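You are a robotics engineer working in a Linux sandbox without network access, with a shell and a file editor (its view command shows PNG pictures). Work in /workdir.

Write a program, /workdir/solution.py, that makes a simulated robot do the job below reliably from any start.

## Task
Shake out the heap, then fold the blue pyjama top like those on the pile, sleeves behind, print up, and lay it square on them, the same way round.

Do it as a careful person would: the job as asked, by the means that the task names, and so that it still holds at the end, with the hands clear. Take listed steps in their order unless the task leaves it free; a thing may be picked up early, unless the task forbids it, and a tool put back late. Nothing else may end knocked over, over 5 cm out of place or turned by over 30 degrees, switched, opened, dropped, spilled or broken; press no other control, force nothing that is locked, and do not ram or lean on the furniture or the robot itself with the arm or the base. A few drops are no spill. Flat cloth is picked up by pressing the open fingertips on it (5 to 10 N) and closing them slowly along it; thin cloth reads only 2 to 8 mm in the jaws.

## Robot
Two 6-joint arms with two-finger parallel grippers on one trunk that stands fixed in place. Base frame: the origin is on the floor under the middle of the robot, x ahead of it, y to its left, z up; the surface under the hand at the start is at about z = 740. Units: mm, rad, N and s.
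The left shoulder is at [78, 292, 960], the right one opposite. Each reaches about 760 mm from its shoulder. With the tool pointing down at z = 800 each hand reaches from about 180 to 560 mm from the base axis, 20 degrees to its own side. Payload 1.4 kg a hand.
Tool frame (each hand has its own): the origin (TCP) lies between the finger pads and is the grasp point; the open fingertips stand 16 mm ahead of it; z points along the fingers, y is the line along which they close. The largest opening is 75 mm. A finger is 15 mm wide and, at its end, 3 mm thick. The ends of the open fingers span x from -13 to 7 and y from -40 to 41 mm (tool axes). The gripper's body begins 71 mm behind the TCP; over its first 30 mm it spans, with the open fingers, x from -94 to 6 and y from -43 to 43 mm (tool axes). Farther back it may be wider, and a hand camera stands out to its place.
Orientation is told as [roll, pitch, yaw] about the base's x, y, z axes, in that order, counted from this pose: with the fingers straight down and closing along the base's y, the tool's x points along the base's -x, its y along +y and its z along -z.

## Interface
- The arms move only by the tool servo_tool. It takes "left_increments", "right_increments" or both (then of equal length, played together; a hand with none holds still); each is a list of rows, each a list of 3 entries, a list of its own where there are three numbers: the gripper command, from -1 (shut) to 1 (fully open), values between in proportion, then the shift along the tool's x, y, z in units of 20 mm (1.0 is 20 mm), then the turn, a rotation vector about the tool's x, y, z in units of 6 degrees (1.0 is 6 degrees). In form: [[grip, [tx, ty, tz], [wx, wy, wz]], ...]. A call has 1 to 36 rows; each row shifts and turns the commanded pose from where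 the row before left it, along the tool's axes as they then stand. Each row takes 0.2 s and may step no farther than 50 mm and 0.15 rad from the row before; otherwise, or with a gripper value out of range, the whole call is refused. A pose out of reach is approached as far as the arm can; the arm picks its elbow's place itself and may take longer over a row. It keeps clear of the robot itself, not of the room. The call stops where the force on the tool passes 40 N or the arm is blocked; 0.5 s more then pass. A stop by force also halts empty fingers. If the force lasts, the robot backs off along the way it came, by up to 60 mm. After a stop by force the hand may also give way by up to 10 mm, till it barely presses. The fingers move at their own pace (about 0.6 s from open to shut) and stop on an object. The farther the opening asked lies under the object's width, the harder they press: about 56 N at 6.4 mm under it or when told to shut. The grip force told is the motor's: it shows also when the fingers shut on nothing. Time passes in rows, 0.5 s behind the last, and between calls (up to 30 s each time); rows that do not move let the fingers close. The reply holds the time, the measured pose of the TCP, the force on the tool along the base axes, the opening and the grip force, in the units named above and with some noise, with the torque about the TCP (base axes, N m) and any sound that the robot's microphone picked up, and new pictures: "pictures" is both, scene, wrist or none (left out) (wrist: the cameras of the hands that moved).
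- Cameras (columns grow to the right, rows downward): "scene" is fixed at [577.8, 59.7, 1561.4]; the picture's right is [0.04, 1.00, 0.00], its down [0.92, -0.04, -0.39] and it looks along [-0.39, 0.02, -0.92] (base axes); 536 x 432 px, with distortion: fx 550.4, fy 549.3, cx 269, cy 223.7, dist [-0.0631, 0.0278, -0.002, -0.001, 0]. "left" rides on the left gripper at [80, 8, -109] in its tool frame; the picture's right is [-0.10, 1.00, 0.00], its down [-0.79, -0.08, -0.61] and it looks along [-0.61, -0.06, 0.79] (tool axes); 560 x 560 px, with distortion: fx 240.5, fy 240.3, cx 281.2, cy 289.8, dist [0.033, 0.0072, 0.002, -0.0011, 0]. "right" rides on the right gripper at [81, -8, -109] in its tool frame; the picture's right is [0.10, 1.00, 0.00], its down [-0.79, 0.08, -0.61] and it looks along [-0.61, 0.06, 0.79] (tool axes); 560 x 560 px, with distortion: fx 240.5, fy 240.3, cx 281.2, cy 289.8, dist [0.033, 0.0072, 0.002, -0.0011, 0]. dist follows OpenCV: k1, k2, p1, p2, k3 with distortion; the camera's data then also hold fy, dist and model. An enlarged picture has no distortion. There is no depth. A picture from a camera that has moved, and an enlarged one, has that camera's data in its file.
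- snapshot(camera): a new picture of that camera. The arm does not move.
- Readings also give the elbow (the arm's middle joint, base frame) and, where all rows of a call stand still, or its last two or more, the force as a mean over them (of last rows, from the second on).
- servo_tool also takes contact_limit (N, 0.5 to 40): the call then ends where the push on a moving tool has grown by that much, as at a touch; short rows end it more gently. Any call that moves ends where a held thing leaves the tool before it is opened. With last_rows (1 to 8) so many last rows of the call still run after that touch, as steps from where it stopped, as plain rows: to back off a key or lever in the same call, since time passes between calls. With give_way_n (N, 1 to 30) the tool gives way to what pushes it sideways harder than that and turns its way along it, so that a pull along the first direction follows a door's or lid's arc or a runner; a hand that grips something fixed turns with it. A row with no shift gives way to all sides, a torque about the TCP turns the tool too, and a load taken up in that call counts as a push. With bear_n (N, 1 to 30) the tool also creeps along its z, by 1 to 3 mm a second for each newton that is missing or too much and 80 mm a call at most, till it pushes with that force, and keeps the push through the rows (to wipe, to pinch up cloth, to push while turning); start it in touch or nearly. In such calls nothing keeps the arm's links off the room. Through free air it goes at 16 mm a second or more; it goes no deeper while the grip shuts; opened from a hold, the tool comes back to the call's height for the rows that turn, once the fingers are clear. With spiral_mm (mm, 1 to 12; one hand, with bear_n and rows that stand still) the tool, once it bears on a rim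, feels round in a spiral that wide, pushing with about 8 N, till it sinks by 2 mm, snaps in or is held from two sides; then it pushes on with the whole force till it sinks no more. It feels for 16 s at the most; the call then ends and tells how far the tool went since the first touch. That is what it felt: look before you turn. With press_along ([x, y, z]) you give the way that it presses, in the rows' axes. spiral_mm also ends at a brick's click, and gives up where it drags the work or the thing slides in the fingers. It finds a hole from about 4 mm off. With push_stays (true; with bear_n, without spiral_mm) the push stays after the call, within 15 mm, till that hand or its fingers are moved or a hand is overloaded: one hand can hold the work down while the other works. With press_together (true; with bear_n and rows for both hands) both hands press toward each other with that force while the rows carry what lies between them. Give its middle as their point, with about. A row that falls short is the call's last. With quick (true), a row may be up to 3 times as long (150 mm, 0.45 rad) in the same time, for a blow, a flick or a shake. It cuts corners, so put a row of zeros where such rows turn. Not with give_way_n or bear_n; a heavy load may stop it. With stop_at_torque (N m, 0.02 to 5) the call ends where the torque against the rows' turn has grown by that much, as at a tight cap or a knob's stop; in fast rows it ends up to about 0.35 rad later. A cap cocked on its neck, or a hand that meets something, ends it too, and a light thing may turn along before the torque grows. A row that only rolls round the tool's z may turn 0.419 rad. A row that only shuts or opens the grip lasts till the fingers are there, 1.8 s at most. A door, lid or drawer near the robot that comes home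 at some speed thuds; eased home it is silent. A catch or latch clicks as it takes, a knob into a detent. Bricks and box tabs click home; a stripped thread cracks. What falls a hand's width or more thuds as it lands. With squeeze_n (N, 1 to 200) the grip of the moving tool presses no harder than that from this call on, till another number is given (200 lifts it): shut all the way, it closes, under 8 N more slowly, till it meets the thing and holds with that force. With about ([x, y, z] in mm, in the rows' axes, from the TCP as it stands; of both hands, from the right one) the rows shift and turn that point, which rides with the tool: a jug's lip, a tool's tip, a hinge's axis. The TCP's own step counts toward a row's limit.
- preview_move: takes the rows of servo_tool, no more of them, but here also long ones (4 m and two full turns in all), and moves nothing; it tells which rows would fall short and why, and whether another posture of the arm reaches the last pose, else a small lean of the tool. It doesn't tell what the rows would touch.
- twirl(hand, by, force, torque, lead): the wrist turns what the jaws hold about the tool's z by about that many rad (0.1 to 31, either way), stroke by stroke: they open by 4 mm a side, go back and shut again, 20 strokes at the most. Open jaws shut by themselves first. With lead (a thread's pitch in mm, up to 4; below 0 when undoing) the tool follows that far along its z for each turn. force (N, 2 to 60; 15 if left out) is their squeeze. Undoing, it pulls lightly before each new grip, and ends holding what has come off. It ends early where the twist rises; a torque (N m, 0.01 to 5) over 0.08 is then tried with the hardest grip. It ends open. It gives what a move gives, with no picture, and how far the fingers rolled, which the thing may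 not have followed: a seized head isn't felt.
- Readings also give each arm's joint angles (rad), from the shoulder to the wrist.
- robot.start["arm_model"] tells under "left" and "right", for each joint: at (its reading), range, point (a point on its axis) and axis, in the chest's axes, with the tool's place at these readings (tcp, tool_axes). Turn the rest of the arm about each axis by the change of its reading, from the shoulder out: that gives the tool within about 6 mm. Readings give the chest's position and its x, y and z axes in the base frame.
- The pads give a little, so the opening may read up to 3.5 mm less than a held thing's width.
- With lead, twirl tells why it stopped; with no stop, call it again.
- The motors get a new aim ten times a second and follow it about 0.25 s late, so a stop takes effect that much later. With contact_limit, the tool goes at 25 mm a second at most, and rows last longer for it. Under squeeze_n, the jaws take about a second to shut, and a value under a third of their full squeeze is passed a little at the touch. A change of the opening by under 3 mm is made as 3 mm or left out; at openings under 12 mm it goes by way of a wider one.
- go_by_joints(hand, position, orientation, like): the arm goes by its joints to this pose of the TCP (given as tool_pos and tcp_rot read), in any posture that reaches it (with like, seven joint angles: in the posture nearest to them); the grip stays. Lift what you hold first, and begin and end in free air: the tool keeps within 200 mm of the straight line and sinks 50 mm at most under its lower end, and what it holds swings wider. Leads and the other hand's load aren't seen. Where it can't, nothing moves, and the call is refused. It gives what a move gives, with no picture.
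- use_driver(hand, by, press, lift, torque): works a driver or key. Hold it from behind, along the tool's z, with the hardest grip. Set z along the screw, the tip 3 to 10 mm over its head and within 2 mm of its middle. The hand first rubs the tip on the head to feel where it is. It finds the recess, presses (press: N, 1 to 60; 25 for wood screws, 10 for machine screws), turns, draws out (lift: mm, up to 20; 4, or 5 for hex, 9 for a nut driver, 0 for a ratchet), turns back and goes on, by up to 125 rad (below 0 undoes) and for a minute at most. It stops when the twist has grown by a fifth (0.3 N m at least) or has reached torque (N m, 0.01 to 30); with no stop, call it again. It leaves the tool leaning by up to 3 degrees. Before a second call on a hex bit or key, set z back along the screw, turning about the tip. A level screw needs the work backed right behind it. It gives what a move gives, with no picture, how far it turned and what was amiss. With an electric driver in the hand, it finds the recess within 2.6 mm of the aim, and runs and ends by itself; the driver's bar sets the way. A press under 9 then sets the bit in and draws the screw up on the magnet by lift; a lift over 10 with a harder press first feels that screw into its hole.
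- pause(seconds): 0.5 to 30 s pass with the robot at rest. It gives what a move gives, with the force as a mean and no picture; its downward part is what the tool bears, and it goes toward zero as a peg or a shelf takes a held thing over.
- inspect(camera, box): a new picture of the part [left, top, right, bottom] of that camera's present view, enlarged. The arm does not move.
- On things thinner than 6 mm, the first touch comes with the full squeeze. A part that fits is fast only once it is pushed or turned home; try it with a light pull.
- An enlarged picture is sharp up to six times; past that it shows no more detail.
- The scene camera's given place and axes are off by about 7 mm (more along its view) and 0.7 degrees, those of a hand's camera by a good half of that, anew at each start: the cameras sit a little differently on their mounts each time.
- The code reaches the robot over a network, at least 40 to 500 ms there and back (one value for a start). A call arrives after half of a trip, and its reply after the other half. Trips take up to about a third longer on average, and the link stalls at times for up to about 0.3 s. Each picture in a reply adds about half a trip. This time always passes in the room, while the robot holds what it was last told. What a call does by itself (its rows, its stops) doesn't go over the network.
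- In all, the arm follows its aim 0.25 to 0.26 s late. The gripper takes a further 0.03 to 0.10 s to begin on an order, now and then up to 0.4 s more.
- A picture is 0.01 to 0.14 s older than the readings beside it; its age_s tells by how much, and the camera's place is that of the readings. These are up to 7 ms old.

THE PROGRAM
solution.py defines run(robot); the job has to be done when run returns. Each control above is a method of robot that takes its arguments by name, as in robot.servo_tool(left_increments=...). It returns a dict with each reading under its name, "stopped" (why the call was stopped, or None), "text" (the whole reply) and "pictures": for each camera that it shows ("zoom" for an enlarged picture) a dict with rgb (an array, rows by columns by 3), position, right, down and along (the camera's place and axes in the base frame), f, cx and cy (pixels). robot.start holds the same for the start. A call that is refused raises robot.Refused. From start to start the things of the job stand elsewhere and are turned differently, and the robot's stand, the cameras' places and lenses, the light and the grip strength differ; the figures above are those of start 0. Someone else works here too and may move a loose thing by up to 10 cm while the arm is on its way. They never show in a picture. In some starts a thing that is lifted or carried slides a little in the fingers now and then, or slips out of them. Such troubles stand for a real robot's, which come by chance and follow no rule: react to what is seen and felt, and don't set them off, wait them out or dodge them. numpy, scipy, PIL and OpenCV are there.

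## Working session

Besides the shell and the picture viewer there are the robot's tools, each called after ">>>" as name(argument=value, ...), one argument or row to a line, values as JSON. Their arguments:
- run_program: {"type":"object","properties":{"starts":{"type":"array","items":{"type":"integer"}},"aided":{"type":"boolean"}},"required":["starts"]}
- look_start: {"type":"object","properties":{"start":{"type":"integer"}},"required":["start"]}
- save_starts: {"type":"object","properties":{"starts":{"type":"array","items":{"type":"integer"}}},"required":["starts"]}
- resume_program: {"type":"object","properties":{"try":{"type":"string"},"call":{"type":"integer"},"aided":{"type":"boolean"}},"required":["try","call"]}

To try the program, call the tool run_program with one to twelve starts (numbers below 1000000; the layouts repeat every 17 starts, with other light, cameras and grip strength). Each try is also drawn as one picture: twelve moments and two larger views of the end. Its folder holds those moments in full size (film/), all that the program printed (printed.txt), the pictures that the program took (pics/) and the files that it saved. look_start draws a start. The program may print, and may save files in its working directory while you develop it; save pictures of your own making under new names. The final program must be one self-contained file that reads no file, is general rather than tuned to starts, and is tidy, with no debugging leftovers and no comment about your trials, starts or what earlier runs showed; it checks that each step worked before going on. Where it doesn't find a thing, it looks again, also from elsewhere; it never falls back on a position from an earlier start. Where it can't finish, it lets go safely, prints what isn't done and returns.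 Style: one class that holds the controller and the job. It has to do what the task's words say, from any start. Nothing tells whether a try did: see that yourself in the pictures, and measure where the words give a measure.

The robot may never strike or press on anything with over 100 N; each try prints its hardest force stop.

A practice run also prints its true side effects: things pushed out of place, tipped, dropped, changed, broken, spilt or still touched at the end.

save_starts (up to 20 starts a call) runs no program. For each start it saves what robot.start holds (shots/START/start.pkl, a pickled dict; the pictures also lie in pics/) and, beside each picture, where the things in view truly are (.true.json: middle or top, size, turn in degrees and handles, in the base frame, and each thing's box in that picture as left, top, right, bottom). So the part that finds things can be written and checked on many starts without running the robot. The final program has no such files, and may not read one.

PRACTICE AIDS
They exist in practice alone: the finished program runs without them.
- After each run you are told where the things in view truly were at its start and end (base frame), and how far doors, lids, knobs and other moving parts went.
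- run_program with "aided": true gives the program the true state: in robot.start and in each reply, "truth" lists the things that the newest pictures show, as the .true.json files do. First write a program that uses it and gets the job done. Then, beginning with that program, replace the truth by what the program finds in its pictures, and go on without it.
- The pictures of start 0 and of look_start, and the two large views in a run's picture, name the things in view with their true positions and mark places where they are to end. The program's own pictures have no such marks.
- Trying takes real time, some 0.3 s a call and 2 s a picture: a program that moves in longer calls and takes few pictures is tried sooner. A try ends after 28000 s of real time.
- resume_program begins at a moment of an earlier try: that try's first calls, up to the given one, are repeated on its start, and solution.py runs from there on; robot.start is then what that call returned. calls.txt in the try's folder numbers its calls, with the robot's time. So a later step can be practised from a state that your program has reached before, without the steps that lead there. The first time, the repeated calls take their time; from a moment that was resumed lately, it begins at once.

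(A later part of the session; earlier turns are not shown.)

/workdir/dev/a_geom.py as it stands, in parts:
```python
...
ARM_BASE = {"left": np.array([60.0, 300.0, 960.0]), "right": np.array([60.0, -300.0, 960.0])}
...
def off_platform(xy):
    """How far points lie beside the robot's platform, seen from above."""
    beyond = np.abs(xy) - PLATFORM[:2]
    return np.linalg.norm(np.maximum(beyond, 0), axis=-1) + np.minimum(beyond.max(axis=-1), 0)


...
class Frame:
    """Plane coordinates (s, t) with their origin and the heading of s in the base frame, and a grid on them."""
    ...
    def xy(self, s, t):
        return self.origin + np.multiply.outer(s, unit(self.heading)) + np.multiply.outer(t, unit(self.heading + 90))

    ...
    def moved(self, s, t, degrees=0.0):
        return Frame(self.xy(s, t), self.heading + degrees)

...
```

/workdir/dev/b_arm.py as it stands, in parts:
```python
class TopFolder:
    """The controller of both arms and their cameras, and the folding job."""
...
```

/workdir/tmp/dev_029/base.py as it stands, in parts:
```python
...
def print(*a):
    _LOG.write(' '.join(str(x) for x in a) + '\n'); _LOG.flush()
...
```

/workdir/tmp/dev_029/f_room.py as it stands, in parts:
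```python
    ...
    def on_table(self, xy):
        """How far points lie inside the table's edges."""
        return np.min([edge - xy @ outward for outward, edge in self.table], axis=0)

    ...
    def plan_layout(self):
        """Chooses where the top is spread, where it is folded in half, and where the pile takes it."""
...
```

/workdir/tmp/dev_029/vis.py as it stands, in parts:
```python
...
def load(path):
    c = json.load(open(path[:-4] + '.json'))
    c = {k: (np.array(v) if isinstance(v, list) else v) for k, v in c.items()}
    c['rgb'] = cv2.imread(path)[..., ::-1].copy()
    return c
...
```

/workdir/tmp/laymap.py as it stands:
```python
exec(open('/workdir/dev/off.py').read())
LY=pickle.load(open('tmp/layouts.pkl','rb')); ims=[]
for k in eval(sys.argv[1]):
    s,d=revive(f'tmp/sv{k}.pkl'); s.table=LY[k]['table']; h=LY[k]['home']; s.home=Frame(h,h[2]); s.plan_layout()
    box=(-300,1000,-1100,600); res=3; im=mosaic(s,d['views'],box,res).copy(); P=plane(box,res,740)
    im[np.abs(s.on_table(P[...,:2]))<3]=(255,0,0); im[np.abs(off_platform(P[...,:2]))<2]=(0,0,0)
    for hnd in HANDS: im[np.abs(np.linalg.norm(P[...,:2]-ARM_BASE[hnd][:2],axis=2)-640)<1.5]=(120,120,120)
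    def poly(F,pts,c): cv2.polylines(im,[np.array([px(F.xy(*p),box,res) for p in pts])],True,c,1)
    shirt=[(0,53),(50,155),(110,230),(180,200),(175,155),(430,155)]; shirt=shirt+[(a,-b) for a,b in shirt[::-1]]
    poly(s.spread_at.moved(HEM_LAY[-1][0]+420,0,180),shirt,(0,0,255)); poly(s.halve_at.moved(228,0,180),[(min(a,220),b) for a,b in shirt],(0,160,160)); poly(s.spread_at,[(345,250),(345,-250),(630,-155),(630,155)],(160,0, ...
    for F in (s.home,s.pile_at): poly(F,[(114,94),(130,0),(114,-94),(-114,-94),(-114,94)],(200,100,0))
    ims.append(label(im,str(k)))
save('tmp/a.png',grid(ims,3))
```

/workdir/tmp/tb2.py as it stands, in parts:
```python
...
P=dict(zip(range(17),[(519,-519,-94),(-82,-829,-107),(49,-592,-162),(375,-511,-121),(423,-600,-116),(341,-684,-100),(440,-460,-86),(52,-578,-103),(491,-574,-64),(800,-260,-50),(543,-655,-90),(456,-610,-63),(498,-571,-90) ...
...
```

```bash
cd /workdir && cut -c1-260 runs/030_start16/log.txt | head -75
```

```text
16 {}
t 3.0 real 5  | l [ 387  346 1030] e[-2  2 -5] F[3 0 0] g75.0 | r [ 385 -357 1030] e[-4  2 -1] F[-4  2 -3] g75.0
t 7.1 real 9  | l [ 371   82 1060] e[-2  2  2] F[-1  1 -1] g75.0 | r [ 244 -562 1060] e[ 2  0 -7] F[ 1  1 -2] g75.0
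t 10.4 real 13  | l [ 259  207 1110] e[ 2 -2  3] F[ 1 -2  4] g75.0 | r [ 259 -207 1110] e[-4 -3 -2] F[2 1 6] g75.0
t 18.1 real 36  | l [ 297  300 1130] e[ 1 -1  0] F[-1  0 -3] g75.0 | r [  39 -535 1130] e[ 0  0 -1] F[ 1  1 -4] g75.0
t 20.3 real 39  | r [   2 -610 1010] e[ 0  5 -1] F[ 1  5 -3] g75.0
pile score 0.84 664
PILE right true [   3. -598.] -39.0 seen [-8.4 -1.8] 1 green [1.4 6.3] -2.0
LAYOUT (array([  -5., -594.]), -38) (array([545., -55.]), 1) (array([485.,   6.]), -70) (array([ 450., -300.]), -69) [873, 552, -168, 574]
cuffs [[441.0, -4.0], [319.0, -214.0]]
t 35.2 real 79  | l [431 -14 880] e[-3  5  6] F[-6  5 -2] g30.6 | r [ 330 -212  880] e[-3  4 -3] F[3 0 0] g30.2
shift left [-1.  1.] [-0.8  1. ] 0.95
shift right [-11.   0.] [-8.4  1.2] 0.98
t 37.5 real 81  | l [429 -13 782] e[ 1  1 11] F[0 0 1] g30.6 | r [ 316 -212  782] e[1 1 3] F[ 0 -1  1] g30.2
t 39.0 real 88  | l [428 -14 748] e[ 3  0 12] F[-2  2  4] g30.6 | r [ 315 -213  748] e[2 2 9] F[-4 -2 13] g30.0
t 45.0 real 141  | l [428 -14 738] e[ 7 -6 21] F[-2  2  6] g2.3 | r [ 315 -213  748] e[7 6 9] F[-2 -1 12] g2.9
t 46.3 real 153  | l [428 -14 858] e[ -1  -1 -13] F[ 2 -2 -2] g2.3 | r [ 318 -212  868] e[-5 -1 -8] F[-3  0 -2] g2.7
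t 48.4 real 172  | l [ 481  121 1017] e[-2 -1 -4] F[ 4 -4  2] g2.3 | r [ 489 -235 1016] e[-3 -1  1] F[2 2 2] g2.7
t 49.9 real 181  | l [ 469  156 1107] e[ 3 -4 -9] F[ 0 -1 -2] g2.3 | r [ 479 -271 1106] e[ 1  2 -6] F[-2  0 -4] g2.7
t 50.9 real 188  | l [ 469  176 1107] e[ 2 -5 -3] F[ 1 -2 -1] g2.3 | r [ 479 -291 1106] e[ 1  3 -3] F[5 1 3] g2.7
t 52.0 real 195  | l [ 469  196 1107] e[ 1 -7 -4] F[ 5 -4  4] g2.3 | r [ 480 -311 1106] e[ 2  7 -3] F[3 2 0] g2.9
t 53.5 real 204  | l [ 469  196 1107] e[ 7 -5 -1] F[-5  0 -5] g2.3 | r [ 480 -311 1106] e[-3  2 -1] F[-4  1 -5] g2.7
t 56.0 real 219  | l [ 685  200 1102] e[-5 -7  1] F[ 2 -1  2] g2.3 | r [ 696 -306 1102] e[-3  7  2] F[-2  1 -2] g2.7
t 59.5 real 242  | l [381 191 771] e[ 9 -7  4] F[-3  1  1] g2.3 | r [ 392 -309  771] e[5 6 6] F[-4  0  2] g2.7
t 60.5 real 249  | l [381 191 771] e[ 8 -6  4] F[-1  1  1] g30.2 | r [ 392 -309  771] e[5 2 6] F[-1  0  1] g29.6
t 61.6 real 254  | l [380 191 843] e[ 0 -3 -4] F[ 4 -1 -2] g30.2 | r [ 391 -308  842] e[-1  0 -5] F[-1  0 -3] g29.6
t 64.1 real 258  | l [ 294  109 1110] e[ 3 -5 -6] F[ 0  0 -2] g30.2 | r [ 268 -183 1110] e[ 1  1 -5] F[ 2 -2 -1] g29.6
hem [[601.0, 165.0], [613.0, -127.0]] 293
t 68.5 real 264  | l [634 103 828] e[-1  3  2] F[-5  1  0] g30.2 | r [ 649 -172  828] e[-6 -1  2] F[-8  0  0] g32.7
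shift left [11. -2.] [9.  2.6] 0.95
shift right [2. 0.] [ 1.7 -0.6] 0.91
t 70.5 real 266  | l [638 115 780] e[ 2  1 13] F[-2  0  1] g30.2 | r [ 646 -182  780] e[ 1  3 11] F[1 0 2] g32.7
t 71.9 real 271  | l [637 114 746] e[ 4  0 13] F[-2  1  2] g30.2 | r [ 645 -184  746] e[ 5  3 14] F[0 1 2] g32.7
t 73.7 real 282  | l [637 114 729] e[12 -4 28] F[-2  1  5] g2.1 | r [ 645 -184  730] e[13  7 28] F[-6  0  5] g2.9
t 76.7 real 304  | l [ 490   76 1153] e[ 2 -2 -7] F[-2  3 -4] g2.1 | r [ 496 -187 1155] e[ 2  0 -6] F[ 2 -1  1] g2.7
t 78.2 real 311  | l [ 488   86 1231] e[ 2 -3 -9] F[ 1  1 -3] g2.1 | r [ 494 -197 1233] e[  1   5 -10] F[ 0  0 -3] g2.7
hem width 274 267
t 80.0 real 321  | l [ 488   86 1231] e[-3 -1  4] F[-5  5 -6] g2.1 | r [ 494 -197 1233] e[-6  1 13] F[-6 -4 -8] g2.9
t 83.2 real 337  | l [ 743   92 1196] e[-3 -4 -1] F[-6  2 -2] g2.1 | r [ 748 -192 1199] e[-2  3 -2] F[-8 -1 -4] g2.9
t 88.7 real 366  | l [349  80 771] e[ 7 -5  6] F[1 1 1] g2.1 | r [ 354 -198  771] e[5 1 4] F[-1 -1  2] g2.9
t 89.8 real 372  | l [349  80 771] e[ 7 -4  6] F[0 1 1] g26.0 | r [ 354 -198  771] e[4 1 3] F[0 0 2] g25.8
t 91.1 real 377  | l [346  84 843] e[-1  0 -3] F[ 3 -4 -2] g26.0 | r [ 356 -199  842] e[-4 -3 -8] F[-2  1 -4] g25.8
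t 93.4 real 380  | l [ 350   95 1110] e[  2  -2 -11] F[ 0  0 -2] g26.0 | r [ 328 -169 1110] e[ 2  1 -6] F[ 1 -1 -1] g25.8
TRUE neck [19.  6.] own [[386, -157], [376, 148], [126, 227], [84, -161]] top 770.0
FLAT 179 s 13.0 398.0 sides [-151.3  156.1]
t 97.2 real 384  | l [521  64 829] e[-4  1  5] F[-2  1  0] g44.1 | r [ 513 -215  829] e[-2  1  1] F[-6 -1  0] g43.9
shift left [2. 9.] [5.1 4.9] 0.97
shift right [-3. -4.] [-5.  -2.7] 1.0
t 99.2 real 386  | l [526  72 781] e[-4 -1  4] F[-6  3  1] g44.1 | r [ 507 -219  781] e[2 3 6] F[0 1 1] g43.9
t 100.6 real 392  | l [528  73 747] e[-2 -2 13] F[-3  2  2] g44.1 | r [ 506 -221  747] e[ 3  3 11] F[0 1 4] g43.9
t 106.7 real 431  | l [528  73 730] e[ 4 -5 28] F[ 1 -2  8] g5.1 | r [ 506 -221  736] e[ 6  3 21] F[1 1 8] g3.0
t 109.5 real 466  | l [ 515   76 1046] e[ -1  -2 -10] F[-5  4 -6] g2.9 | r [ 506 -226 1045] e[  0   2 -14] F[-3 -1 -5] g3.0
t 110.8 real 482  | l [ 515   76 1046] e[ 1 -2 -1] F[-9  7 -7] g2.9 | r [ 506 -226 1045] e[ -4  -1 -11] F[-5 -2 -4] g3.0
mid width 267 291 290
t 114.2 real 515  | l [674 -98 997] e[-6 -1 -3] F[-8  4 -2] g2.9 | r [ 401 -203 1005] e[-2  1  1] F[-5 -3 -4] g2.9
t 117.7 real 538 ["right hand out of reach, approached as far as the arm can: row 14 (row 14: the arm would meet the robot's body; short by 15.0 mm and 0.017 rad)"] | l [580 162 765] e[ 3 -5  8] F[ 1 -1  3] g2.9 | r [303  60 767] e[  8 -10  14] F[ -4 -10   1] 
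SETBACK an arm was stopped
t 123.2 real 580  | l [402  85 787] e[ 7 -5  2] F[ 1 -1  3] g2.7 | r [ 402 -200  787] e[0 1 8] F[-1  0  1] g2.9
t 124.3 real 591  | l [402  85 787] e[ 3 -2 -2] F[0 0 1] g39.7 | r [ 402 -200  787] e[-1  1  8] F[ 1 -1  2] g39.9
t 125.5 real 600  | l [402  85 897] e[ -2   1 -16] F[-2  2 -3] g39.7 | r [ 402 -200  899] e[-9 -2 -7] F[-1 -1 -3] g39.9
t 129.3 real 607  | l [ 318  102 1110] e[  4  -4 -13] F[ 2 -2  0] g39.7 | r [ 295 -176 1110] e[-4  7 -5] F[ 1  2 -1] g39.9
cuffs [[458.0, 148.0], [480.0, -242.0]]
t 133.4 real 613  | l [456 134 880] e[-3  0 -4] F[-2  0  2] g29.6 | r [ 488 -234  880] e[-11  -2   5] F[-5 -1  0] g29.8
shift left [9. 8.] [6.4 5.7] 0.94
shift right [-1. -3.] [-0.5 -2.4] 0.97
t 136.0 real 616  | l [461 138 782] e[ 0  0 -1] F[-1 -1  2] g29.6 | r [ 487 -237  782] e[-4  1 10] F[0 0 2] g29.8
t 137.4 real 625  | l [461 138 748] e[ 1 -1  9] F[0 0 7] g29.6 | r [ 490 -238  748] e[-3  0 12] F[1 1 3] g29.8
t 139.7 real 640  | l [461 138 740] e[ 7 -5 16] F[-2  0  8] g3.2 | r [ 490 -238  742] e[-2  0 16] F[0 0 7] g1.7
t 141.0 real 648  | l [461 138 860] e[ -1  -2 -14] F[-2  0 -2] g3.2 | r [ 490 -238  862] e[-10   0  -7] F[-5 -2 -3] g1.7
t 143.6 real 662  | l [ 481  121 1017] e[ -3   2 -19] F[-3  0 -3] g3.2 | r [ 489 -235 1016] e[-9  5 -6] F[5 0 2] g1.7
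t 145.0 real 670  | l [ 469  156 1107] e[  3 -11 -16] F[-2 -2 -4] g3.2 | r [ 479 -271 1106] e[-7 10 -9] F[-2  2 -3] g1.7
t 146.1 real 675  | l [ 469  176 1107] e[  1 -18 -10] F[ 4 -4  4] g3.2 | r [ 479 -291 1106] e[-6 20 -8] F[ 2  3 -1] g1.7
t 147.6 real 683  | l [ 469  176 1107] e[  3 -19  -1] F[-4 -1 -4] g3.2 | r [ 479 -291 1106] e[-4 19  0] F[-8  3 -8] g1.7
t 150.1 real 695  | l [ 685  168 1102] e[ -7 -11  -5] F[-2 -1  0] g3.2 | r [ 695 -274 1102] e[-14  14  -1] F[-11   1  -5] g1.7
t 153.7 real 721  | l [381 159 771] e[ 7 -9 -1] F[-3  2  1] g3.2 | r [ 391 -277  771] e[2 9 6] F[1 2 3] g1.7
```

```bash
cd /workdir && grep -h "out of reach" runs/0[12]*/log.txt runs/030*/log.txt | cut -c1-330 | tail -30; cat dev/off.py
```

```text
t 94.2 real 484 ['right hand out of reach, approached as far as the arm can: row 14 (row 14: the arm would meet the other arm; short by 16.0 mm and 0.017 rad)'] | r [ 642 -151  803] e[-344    9  291] F[-3 -1 -4] g32.3 | l [ 381 -179  803] e[-2  3  5] F[-3  5  1] g31.9
t 97.2 real 489 ['left hand out of reach, approached as far as the arm can: row 1 (row 1: the arm would meet the other arm; short by 39.0 mm and 0.017 rad)', 'right hand out of reach, approached as far as the arm can: row 1 (row 1: the arm would meet the other arm; short by 6.0 mm and 0.017 rad)'] | l [ 252  149 1110] e[ 127 -32
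t 82.2 real 441 ['left hand out of reach, approached as far as the arm can: row 15 (row 15: the arm would meet the other arm; short by 23.0 mm and 0.017 rad)'] | l [658 112 802] e[-369   17  294] F[-3  1 -4] g31.9 | r [404 179 803] e[-2 -6  2] F[-2 -6  1] g31.9
t 86.5 real 450 ['left hand out of reach, approached as far as the arm can: row 1 (row 1: the arm would meet the other arm; short by 6.0 mm and 0.017 rad)'] | l [ 250  157 1110] e[ 29 -20  35] F[-1 -1 -1] g28.9 | r [ 251 -155 1110] e[ 151  332 -251] F[ 1  1 -1] g28.9
t 88.3 real 455 ['left hand out of reach, approached as far as the arm can: row 1 (row 1: the arm would meet the other arm; short by 26.0 mm and 0.035 rad)'] | l [ 250  157 1110] e[ 29 -20  35] F[ 1 -1  3] g28.9 | r [ 251 -155 1110] e[ 151  332 -250] F[ 2  2 -1] g28.9
t 125.7 real 616 ['right hand out of reach, approached as far as the arm can: row 4 (row 4: the arm would meet the other arm; short by 33.0 mm and 0.017 rad)'] | l [ 247  157 1110] e[ 219 -167 -283] F[ 0  0 -3] g24.5 | r [ 246 -159 1110] e[ 337  142 -168] F[6 2 0] g24.8
t 127.0 real 617 ['left hand out of reach, approached as far as the arm can: row 1 (row 1: the arm would meet the other arm; short by 43.0 mm and 0.105 rad)'] | l [ 290  300 1090] e[ 176 -311 -263] F[ 0  0 -3] g24.5
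t 128.2 real 619 ['right hand out of reach, approached as far as the arm can: row 1 (row 1: the arm would meet the other arm; short by 37.0 mm and 0.122 rad)'] | r [ 382 -151  804] e[201 135 139] F[5 3 1] g31.8
t 129.9 real 621 ['right hand out of reach, approached as far as the arm can: row 1 (row 1: the arm would meet the other arm; short by 32.0 mm and 0.035 rad)'] | r [ 582  -17 1012] e[ -2  -1 -71] F[ 3  1 -1] g31.8
t 217.7 real 931 ["right hand out of reach, approached as far as the arm can: row 7 (row 7: the arm would meet the robot's body; short by 11.0 mm and 0.052 rad)"] | r [ 419 -279  766] e[-126   91   10] F[2 2 2] g74.9
t 79.1 real 385 ['left hand out of reach, approached as far as the arm can: row 14 (row 14: the arm would meet the other arm; short by 40.0 mm and 0.035 rad)'] | l [639 115 803] e[-368   22  292] F[-3  1 -4] g31.7 | r [368 159 803] e[3 0 5] F[-1 -6  0] g31.7
t 88.4 real 400 ['left hand out of reach, approached as far as the arm can: row 8 (row 8: the arm would meet the other arm; short by 30.0 mm and 0.0 rad)'] | r [ 640 -158  803] e[-131   47  166] F[-9 -3 -3] g31.7 | l [ 361 -176  804] e[  1 130 190] F[-5  8 -4] g31.7
t 73.7 real 359 ['left hand out of reach, approached as far as the arm can: row 15 (row 15: the arm would meet the other arm; short by 10.0 mm and 0.017 rad)'] | l [657 109 802] e[-355   12  289] F[1 0 0] g31.7 | r [409 204 802] e[-2 -3  1] F[-3 -6  1] g31.9
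t 83.8 real 373 ['right hand out of reach, approached as far as the arm can: row 14 (row 14: the arm would meet the other arm; short by 43.0 mm and 0.052 rad)'] | r [ 636 -139  803] e[-357    6  289] F[-2  0 -3] g31.9 | l [ 368 -160  804] e[5 1 7] F[-3  4  1] g31.7
t 128.7 real 652 ["left hand out of reach, approached as far as the arm can: row 1 (row 1: the arm can't take that pose from this posture; short by 0.0 mm and 0.052 rad)"] | r [ 650 -147  753] e[ 4  0 11] F[-1  0  1] g29.7 | l [ 475 -142  739] e[12 -9 28] F[0 0 1] g30.1
t 83.5 real 82 ["right hand out of reach, approached as far as the arm can: row 2 (row 2: the arm would meet the robot's body; short by 9.0 mm and 0.0 rad)"] | r [ 263 -348  746] e[63 76  8] F[ 2 15 13] g0.0
t 87.8 real 85 ['right hand out of reach, approached as far as the arm can: row 6 (row 6: joint 4 at its end (1 is at the shoulder); short by 26.0 mm and 0.035 rad)'] | r [ 385 -378 1019] e[ -4  22 -33] F[ 0  0 -3] g74.9
t 97.8 real 91 ["right hand out of reach, approached as far as the arm can: row 2 (row 2: the arm would meet the robot's body; short by 4.0 mm and 0.0 rad)"] | r [ 286 -356  746] e[18 49  9] F[ 2 14 14] g0.0
t 98.9 real 93 ["right hand out of reach, approached as far as the arm can: row 1 (row 1: the arm would meet the robot's body; short by 6.0 mm and 0.052 rad)"] | r [ 303 -291  857] e[  -6  -44 -101] F[-1  1  5] g0.0
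t 186.2 real 282 ["right hand out of reach, approached as far as the arm can: row 7 (row 7: the arm would meet the robot's body; short by 1.0 mm and 0.052 rad)"] | r [ 115 -539  767] e[ 3  3 -1] F[ 0 -1  0] g0.0
t 199.4 real 297 ["right hand out of reach, approached as far as the arm can: row 7 (row 7: the arm would meet the robot's body; short by 3.0 mm and 0.14 rad)"] | r [ 124 -557  766] e[ 3 -1  1] F[ 3 -2 -1] g0.0
t 213.7 real 313 ["right hand out of reach, approached as far as the arm can: row 9 (row 9: the arm would meet the robot's body; short by 1.0 mm and 0.07 rad)"] | r [ 114 -540  767] e[4 1 1] F[-1 -1  1] g0.0
t 226.8 real 326 ["right hand out of reach, approached as far as the arm can: row 7 (row 7: the arm would meet the robot's body; short by 4.0 mm and 0.14 rad)"] | r [ 124 -558  766] e[2 3 0] F[ 1 -1  0] g0.0
t 239.8 real 339 ["right hand out of reach, approached as far as the arm can: row 7 (row 7: the arm would meet the robot's body; short by 3.0 mm and 0.122 rad)"] | r [ 123 -558  766] e[4 3 0] F[ 2 -2 -1] g0.0
t 253.3 real 352 ["right hand out of reach, approached as far as the arm can: row 7 (row 7: the arm would meet the robot's body; short by 1.0 mm and 0.07 rad)"] | r [ 114 -542  767] e[4 2 0] F[ 0 -2 -1] g0.0
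t 267.0 real 365 ["right hand out of reach, approached as far as the arm can: row 7 (row 7: the arm would meet the robot's body; short by 2.0 mm and 0.087 rad)"] | r [ 114 -542  767] e[4 0 1] F[ 2 -2 -1] g0.0
t 280.4 real 380 ["right hand out of reach, approached as far as the arm can: row 7 (row 7: the arm would meet the robot's body; short by 2.0 mm and 0.087 rad)"] | r [ 113 -541  767] e[3 3 0] F[ 1 -2  0] g0.0
t 293.8 real 391 ["right hand out of reach, approached as far as the arm can: row 8 (row 8: the arm would meet the robot's body; short by 3.0 mm and 0.122 rad)"] | r [ 125 -556  766] e[4 1 4] F[ 1 -2  0] g0.0
t 117.7 real 538 ["right hand out of reach, approached as far as the arm can: row 14 (row 14: the arm would meet the robot's body; short by 15.0 mm and 0.017 rad)"] | l [580 162 765] e[ 3 -5  8] F[ 1 -1  3] g2.9 | r [303  60 767] e[  8 -10  14] F[ -4 -10   1] g2.9
t 306.9 real 1340 ["right hand out of reach, approached as far as the arm can: row 14 (row 14: the arm would meet the robot's body; short by 18.0 mm and 0.017 rad)"] | l [573 159 765] e[1 1 1] F[ 2 -1  2] g3.0 | r [311  62 767] e[  0 -12  12] F[-2 -7  0] g3.6
import sys, glob, pickle, time, os; sys.path.insert(0,'/workdir/dev')
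from vis import grid, label, save
src=''.join(open(f).read() for f in sorted(glob.glob('/workdir/dev/[a-y]_*.py'))); exec(compile(src,'core','exec'))
np.set_printoptions(precision=1, suppress=True, linewidth=200)
def revive(path):
    d=pickle.load(open(glob.glob(path)[0],'rb')); s=TopFolder.__new__(TopFolder); s.seat_error={h:np.zeros(3) for h in HANDS}; s.__dict__.update({k:Frame(*v[1:]) if isinstance(v,tuple) and v[:1]==('F',) else v for k,v in d['state'].items()}); s.note=lambda *a:None
    for v in d['views']: v['rgb']=v['rgb'].astype(np.float32)
    return s,d
def plane(box,res,z):
    X,Y=np.meshgrid(np.arange(box[1],box[0],-res),np.arange(box[3],box[2],-res),indexing='ij'); return np.stack([X,Y,np.full(X.shape,z)],-1).astype(float)
def mosaic(s,views,box,res,z=740):
    P=plane(box,res,z); acc=np.zeros(P.shape); W=np.zeros(P.shape[:2])
    for v in views:
        u,w=s.project(v,P); im=cv2.remap(v['rgb'],u,w,cv2.INTER_LINEAR)*190
        ok=cv2.erode(((v['rgb'].max(-1)>0.36)|(v['rgb'].max(-1)>1.5*v['rgb'].min(-1)+0.02)).astype(np.uint8),np.ones((5,5)))
        ok=cv2.remap(ok,u,w,cv2.INTER_NEAREST)*1e9/np.linalg.norm(P-v['position'],axis=-1)**3
        acc+=im*ok[...,None]; W+=ok
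    return (acc/np.maximum(W,1e-6)[...,None]).clip(0,255).astype(np.uint8)

def u8(v): return (v['rgb']*190).clip(0,255).astype(np.uint8)
def top(s,v,box,res,z=742): return cv2.remap(u8(v),*s.project(v,plane(box,res,z)),cv2.INTER_LINEAR)
def px(p,box,res): return (int(round((box[3]-p[1])/res)),int(round((box[1]-p[0])/res)))
```

```bash
cd /workdir && export OMP_NUM_THREADS=1; python3 tmp/sh.py 030; python3 dev/st.py 030 '0,2,3,4,5,6,8,10,12,13' 'hem:-1,end' 1.6 6; grep -l go_by_joints -r dev tmp/*.py | head
```

```text
030_start0   pile  -53 print   6.2 moon [-59.   3.] fold   7.1 -108 far   1.2  93 near   0.3 -89 | dz -7.0 hi [-2.  6.] [-7.  4.] pin [207.  84.] [26. 75.] top 824.0
030_start10  pile  -68 print   9.2 moon [-58.   3.] fold  10.8 -115 far  -0.8  89 near  -1.8 -92 | dz -5.0 hi [-4.  2.] [-7.  4.] pin [208.  82.] [43. 79.] top 815.0
030_start12  pile  -60 print   4.9 moon [-48.   4.] fold  -2.0  -96 far  -4.7  90 near  -3.5 -90 | dz -10.0 hi [-3.  1.] [-10.   2.] pin [200.  82.] [31. 80.] top 838.0
030_start13  pile  -51 print   7.7 moon [-72.   7.] fold  10.5 -119 far   1.7  88 near   2.1 -90 | dz -5.0 hi [-1.  3.] [-7.  3.] pin [202.  82.] [29. 81.] top 816.0
030_start2   pile  -81 print   2.5 moon [-48.   9.] fold   5.2  -98 far   1.9 101 near  -3.4 -83 | dz -1.0 hi [-3. -5.] [-2.  4.] pin [196.  84.] [31. 70.] top 819.0
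030_start3   pile  -65 print   4.0 moon [-46.   4.] fold  -2.7  -92 far  -2.8  89 near  -2.9 -92 | dz -2.0 hi [ 0. -1.] [-7.  1.] pin [198.  82.] [39. 78.] top 846.0
030_start4   pile  -64 print   4.9 moon [-43.   9.] fold   3.1  -97 far   0.5  94 near  -4.0 -88 | dz -4.0 hi [-0. -1.] [-5.  3.] pin [205.  82.] [38. 76.] top 827.0
030_start5   pile  -65 print   3.1 moon [-45.  -1.] fold   2.9 -100 far  -4.1  97 near  -3.3 -89 | dz -14.0 hi [ 0. -1.] [-4. -1.] pin [204.  82.] [58. 79.] top 822.0
030_start6   pile  -52 print   6.4 moon [-53.  -0.] fold  10.5 -111 far  -2.8  88 near  -8.0 -87 | dz -11.0 hi [-2.  2.] [-5.  3.] pin [205.  83.] [27. 83.] top 823.0
030_start8   pile  -41 print   5.5 moon [-56.   9.] fold  12.7 -106 far  -2.0  95 near  -4.4 -85 | dz -8.0 hi [-3.  1.] [-4.  3.] pin [201.  81.] [42. 77.] top 825.0
```

View /workdir/tmp/a.png

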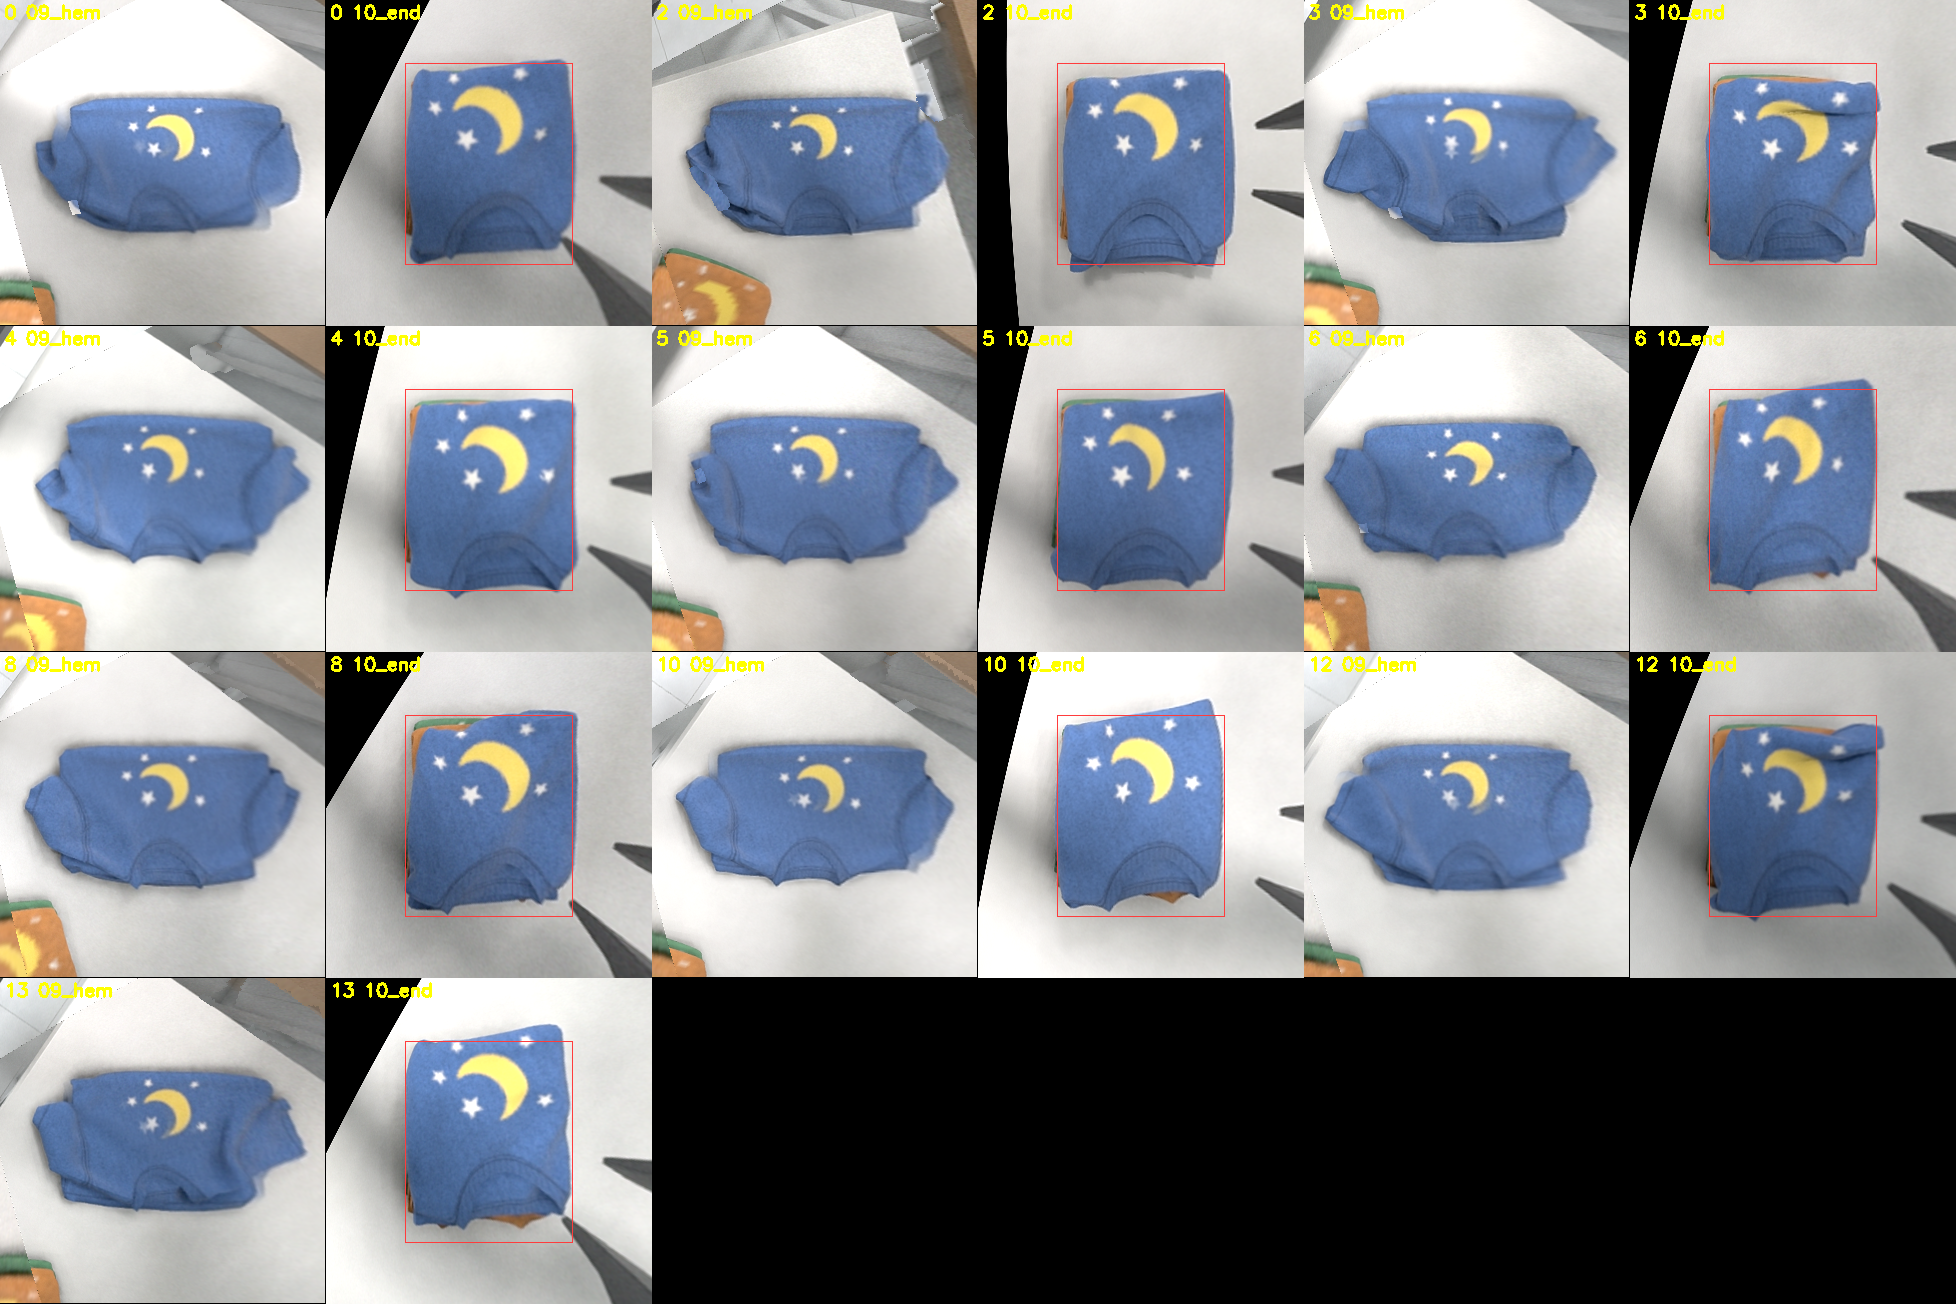

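```bash
cd /workdir && export OMP_NUM_THREADS=1
python3 - <<'E'
import pickle, numpy as np
np.set_printoptions(precision=2,suppress=True)
for k in range(17):
    st=pickle.load(open(f'shots/{k}/start.pkl','rb')); p=st['pictures']['scene']
    print(k,np.round(p['position']),np.array(p['along']),np.array(p['right']),round(p['f']),p['rgb'].shape)
E
ls shots; cat runs/030_start0/calls.txt | tail -12
```

```text
0 [ 578.   60. 1561.] [-0.39  0.02 -0.92] [0.04 1.   0.  ] 550 (432, 536, 3)
1 [ 359. -376. 1595.] [-0.13  0.24 -0.96] [0.88 0.47 0.  ] 550 (432, 536, 3)
2 [ -68.   66. 1899.] [ 0.42 -0.1  -0.9 ] [-0.24 -0.97  0.  ] 550 (432, 536, 3)
3 [ 161.  230. 1584.] [ 0.19 -0.29 -0.94] [-0.84 -0.55  0.  ] 550 (432, 536, 3)
4 [ 383.   91. 1611.] [-0.08 -0.14 -0.99] [-0.87  0.49  0.  ] 550 (432, 536, 3)
5 [ 101.   86. 1950.] [ 0.19 -0.04 -0.98] [-0.21 -0.98  0.  ] 550 (432, 536, 3)
6 [ 232.   60. 1602.] [ 0.22  0.15 -0.96] [ 0.57 -0.82  0.  ] 550 (432, 536, 3)
7 [ 195.  157. 1608.] [ 0.28 -0.22 -0.93] [-0.61 -0.79  0.  ] 550 (432, 536, 3)
8 [ 350. -196. 1577.] [-0.05  0.38 -0.92] [0.99 0.12 0.  ] 550 (432, 536, 3)
9 [ 140.   64. 1596.] [ 0.25  0.2  -0.95] [ 0.63 -0.78  0.  ] 550 (432, 536, 3)
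10 [ 365.  199. 1578.] [ 0.01 -0.29 -0.96] [-1.   -0.05  0.  ] 550 (432, 536, 3)
11 [ 180.  179. 1607.] [ 0.17 -0.22 -0.96] [-0.79 -0.62  0.  ] 550 (432, 536, 3)
12 [ 299.   94. 1614.] [ 0.09  0.01 -1.  ] [ 0.16 -0.99  0.  ] 550 (432, 536, 3)
13 [ 218.  -64. 1586.] [ 0.23  0.18 -0.96] [ 0.61 -0.79  0.  ] 550 (432, 536, 3)
14 [ 191.  139. 1597.] [ 0.21 -0.13 -0.97] [-0.51 -0.86  0.  ] 550 (432, 536, 3)
15 [  26.  140. 1587.] [ 0.37 -0.09 -0.93] [-0.25 -0.97  0.  ] 550 (432, 536, 3)
16 [ 121. -164. 1593.] [ 0.37  0.11 -0.92] [ 0.29 -0.96  0.  ] 550 (432, 536, 3)
0
1
10
11
12
13
14
15
16
2
3
4
5
6
7
8
9
56 162.7 s servo_tool
57 164.2 s servo_tool
58 170.4 s servo_tool
59 173.7 s servo_tool
60 176.9 s servo_tool
61 183.4 s servo_tool
62 184.6 s servo_tool
63 185.8 s servo_tool
64 187.5 s servo_tool
65 191.9 s servo_tool
66 195.3 s servo_tool
67 197.5 s servo_tool
```

```bash
cd /workdir && export OMP_NUM_THREADS=1; grep -h SCORE runs/030*/log.txt; python3 - <<'E'
import pickle,glob
d=pickle.load(open(glob.glob('runs/030_start4/*_end.pkl')[0],'rb'))
for k,v in d['truth'].items(): print(k,v)
E
cp -r dev tmp/dev_030; cat tmp/lay.py
```

```text
SCORE corners [[101, -87], [96, 92], [-126, 75], [-107, -81]] neck [87. 13.] top 824.0 own [[82, 19], [91, -52], [7, 28], [-32, -31]]
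SCORE corners [[98, -85], [78, 87], [-140, 80], [-105, -91]] neck [88. 15.] top 815.0 own [[61, 11], [99, -50], [26, 16], [-33, -50]]
SCORE corners [[106, -90], [101, 86], [-105, 82], [-105, -71]] neck [96.  9.] top 838.0 own [[81, 27], [98, -40], [20, 27], [-19, -32]]
SCORE corners [[91, -85], [81, 79], [-137, 74], [-119, -85]] neck [76. 21.] top 816.0 own [[58, 0], [87, -42], [2, 28], [-68, -35]]
SCORE corners [[121, -83], [115, 92], [-105, 86], [-99, -74]] neck [102.   4.] top 819.0 own [[101, 30], [87, -23], [8, 38], [3, -20]]
SCORE corners [[106, -79], [100, 99], [-87, 71], [-94, -88]] neck [92. 10.] top 846.0 own [[103, 47], [58, -49], [28, 30], [-16, -36]]
SCORE corners [[99, -88], [110, 90], [-109, 75], [-105, -76]] neck [106.  15.] top 827.0 own [[95, 16], [97, -33], [23, 27], [-20, -27]]
SCORE corners [[102, -88], [100, 87], [-117, 88], [-98, -85]] neck [101.   4.] top 822.0 own [[79, 40], [99, -20], [37, 20], [-12, -14]]
SCORE corners [[102, -92], [89, 80], [-128, 82], [-112, -75]] neck [91.  1.] top 823.0 own [[58, 9], [99, -41], [21, 25], [-33, -30]]
SCORE corners [[98, -94], [93, 79], [-125, 82], [-105, -73]] neck [89.  3.] top 825.0 own [[63, -1], [94, -52], [25, 14], [-24, -30]]
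blue {'name': 'blue pyjama top', 'centre': [459.0, -246.0, 795.0], 'corners': [[423.0, -380.0, 789.0], [588.0, -311.0, 783.0], [479.0, -121.0, 803.0], [345.0, -191.0, 801.0]], 'top_z': 827.0, 'own_corners': [[515.0, -330.0, 783.0], [472.0, -354.0, 784.0], [493.0, -261.0, 797.0], [426.0, -246.0, 783.0]], 'lies_open': 0.28, 'neck': [519.0, -341.0, 798.0]}
orange {'name': 'folded orange pyjama top', 'centre': [459.0, -252.0, 771.0], 'size': [189.0, 229.0, 21.0], 'yaw': -154.0, 'tilt': 0, 'foot_top_z': [761.0, 782.0]}
green {'name': 'folded green pyjama top', 'centre': [459.0, -249.0, 750.0], 'size': [189.0, 229.0, 21.0], 'yaw': -157.0, 'tilt': 0, 'foot_top_z': [738.0, 762.0]}
x {'name': 'yellow dolly peg', 'centre': [523.0, 682.0, 786.0], 'size': [20.0, 20.0, 83.0], 'yaw': -90.0, 'tilt': 0, 'foot_top_z': [745.0, 828.0]}
exec(open('/workdir/dev/off.py').read())
ims=[]; box=(-300,1000,-1050,600); res=6.5; out={}
for k in range(17):
    s,d=revive(f'tmp/sv{k}.pkl'); views=[v for v in d['views'] if v['camera']!='scene']
    near=s.search(views,'upper',775,15000); f=[x for x in (s.pile_in(v,near) for v in views) if x]
    T=[t for t in sum([x or [] for x in d['truths']],[]) if 'orange' in t['name']]
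    s.home=Frame(T[0]['centre'],T[0]['yaw']+90) if T else f[0][0]
    g=Frame(s.search(views[2:],'top',744,12000),0); m=s.silhouette(views[2:],g,744); seen=np.any([s.on_grid(v,g,744)[0] for v in views[2:]],axis=0)
    s.find_table(views,np.array([s.home.origin,g.origin])); t0=time.time(); s.plan_layout()
    fr=lambda F:(*F.origin.round().astype(int).tolist(),round(F.heading))
    print(k,'home',fr(s.home),[(s.home.st(x[0].origin).round().tolist(),round(wrap(x[0].heading-s.home.heading))) for x in f][:2],'L',fr(s.spread_at.moved(500,0)),'H',fr(s.halve_at.moved(114,0)),'Q',fr(s.pile_at),round(time.time()-t0,1),seen[m].mean().round(3),[int(t[1]) for t in s.table])
    out[k]=dict(table=s.table,home=fr(s.home),heap=s.cells_of((g,m))[::7],yaw=s.room_yaw)
    im=mosaic(s,views,box,res).copy()
    def poly(F,P,c): cv2.polylines(im,[np.array([px(F.xy(*p),box,res) for p in P])],True,c,1)
    poly(s.spread_at,[(310,155),(560,155),(570,215),(700,55),(700,-55),(570,-215),(560,-155),(310,-155)],(255,0,0))
    poly(s.halve_at,[(0,160),(124,200),(228,55),(228,-55),(124,-200),(0,-160)],(0,0,255)); poly(s.pile_at,[(114,94),(114,-94),(-114,-94),(-114,94)],(0,150,0))
    if k in (0,1,2,7,9,16,6,15): ims.append(label(im,str(k)))
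save('tmp/a.png',grid(ims,4)); pickle.dump(out,open('tmp/layouts.pkl','wb'))
```

```bash
cd /workdir && export OMP_NUM_THREADS=1; cat > tmp/lay2.py <<'E'
exec(open('/workdir/dev/off.py').read())
LY=pickle.load(open('tmp/layouts.pkl','rb'))
fr=lambda F:(*F.origin.round().astype(int).tolist(),round(F.heading))
for k in (eval(sys.argv[1]) if len(sys.argv)>1 else range(17)):
    s=TopFolder.__new__(TopFolder); s.table=LY[k]['table']; h=LY[k]['home']; s.home=s.pile=Frame(h,h[2]); s.plan_layout()
    H=s.halve_at.moved(114,0); Q=s.pile_at; S=s.spread_at
    R=lambda hand,F,a,b:int(np.linalg.norm(F.xy(a,b)-ARM_BASE[hand][:2])); P=lambda F,a,b:int(off_platform(F.xy(a,b))); T=lambda F,a,b:int(s.on_table(F.xy(a,b)))
    print(k,'L',fr(S.moved(500,0)),'H',fr(H),'Q',fr(Q),'| hem',T(S,630,150),T(S,630,-150),'| half start',R('left',H,176,140),R('right',H,176,-140),'end',R('left',H,-104,140),R('right',H,-104,-140),P(H,-104,-140),'line',R('left',H,-92,-86),R('right',H,68,-86),P(H,-92,-86),P(H,68,-86),'tbl',T(H,-114,160),T(H,-114,80),T(H,-114,-160),'| pile',R('left',Q,-80,-80),R('left',Q,-80,103),P(Q,-80,-80),P(Q,75,-80))
E
python3 tmp/lay2.py
```

```text
0 L (500, -10, 0) H (530, 126, -55) Q (450, -270, -66) | hem 265 277 | half start 725 498 end 525 522 93 line 377 543 144 236 tbl 93 139 97 | pile 600 641 82 144
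1 L (485, -235, 4) H (440, -114, -107) Q (420, -390, -84) | hem -34 164 | half start 776 203 end 649 426 73 line 442 313 121 76 tbl -68 -31 -70 | pile 675 752 70 86
2 L (500, -25, -1) H (500, 51, -61) Q (435, -255, -80) | hem 62 254 | half start 729 421 end 521 460 65 line 382 469 118 195 tbl 20 97 47 | pile 565 651 80 106
3 L (500, -10, 0) H (530, 126, -55) Q (450, -240, -68) | hem 240 238 | half start 725 498 end 525 522 93 line 377 543 144 236 tbl 95 141 89 | pile 571 625 84 141
4 L (500, -10, 0) H (530, 96, -58) Q (450, -240, -68) | hem 152 297 | half start 736 478 end 534 504 94 line 388 523 146 231 tbl 14 57 94 | pile 571 625 84 141
5 L (500, -10, 0) H (530, 126, -55) Q (450, -240, -68) | hem 217 229 | half start 725 498 end 525 522 93 line 377 543 144 236 tbl 46 92 111 | pile 571 625 84 141
6 L (500, -10, 0) H (530, 126, -55) Q (465, -210, -60) | hem 299 341 | half start 725 498 end 525 522 93 line 377 543 144 236 tbl 128 174 59 | pile 563 598 93 170
7 L (500, -25, -1) H (545, 156, -53) Q (465, -180, -57) | hem 167 250 | half start 730 533 end 533 549 108 line 381 576 158 256 tbl 30 61 27 | pile 542 573 92 175
8 L (500, -10, 0) H (530, 126, -55) Q (465, -225, -62) | hem 195 283 | half start 725 498 end 525 522 93 line 377 543 144 236 tbl 24 71 116 | pile 574 611 94 168
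9 L (545, 95, -6) H (500, 261, -48) Q (525, -60, -46) | hem 264 203 | half start 666 566 end 491 605 64 line 315 619 112 220 tbl 215 255 163 | pile 501 535 149 257
10 L (500, -10, 0) H (530, 126, -55) Q (450, -255, -65) | hem 211 345 | half start 725 498 end 525 522 93 line 377 543 144 236 tbl 40 85 51 | pile 589 628 81 147
11 L (500, -10, 0) H (530, 126, -55) Q (465, -210, -60) | hem 200 234 | half start 725 498 end 525 522 93 line 377 543 144 236 tbl 29 75 84 | pile 563 598 93 170
12 L (500, -10, 0) H (530, 126, -55) Q (450, -270, -66) | hem 255 329 | half start 725 498 end 525 522 93 line 377 543 144 236 tbl 84 130 59 | pile 600 641 82 144
13 L (500, -10, 0) H (530, 126, -55) Q (465, -225, -62) | hem 205 347 | half start 725 498 end 525 522 93 line 377 543 144 236 tbl 34 79 53 | pile 574 611 94 168
14 L (500, -10, 0) H (530, 126, -55) Q (450, -240, -68) | hem 203 236 | half start 725 498 end 525 522 93 line 377 543 144 236 tbl 33 80 106 | pile 571 625 84 141
15 L (500, -10, 0) H (530, 126, -55) Q (450, -240, -68) | hem 186 185 | half start 725 498 end 525 522 93 line 377 543 144 236 tbl 82 128 84 | pile 571 625 84 141
16 L (545, -55, 1) H (485, 6, -70) Q (450, -300, -69) | hem 9 219 | half start 741 364 end 542 440 56 line 392 424 111 164 tbl 12 84 -5 | pile 623 669 84 139
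```

```bash
cd /workdir && export OMP_NUM_THREADS=1; python3 tmp/laymap.py '[1,9,16]'
```

```text
(no output)
```

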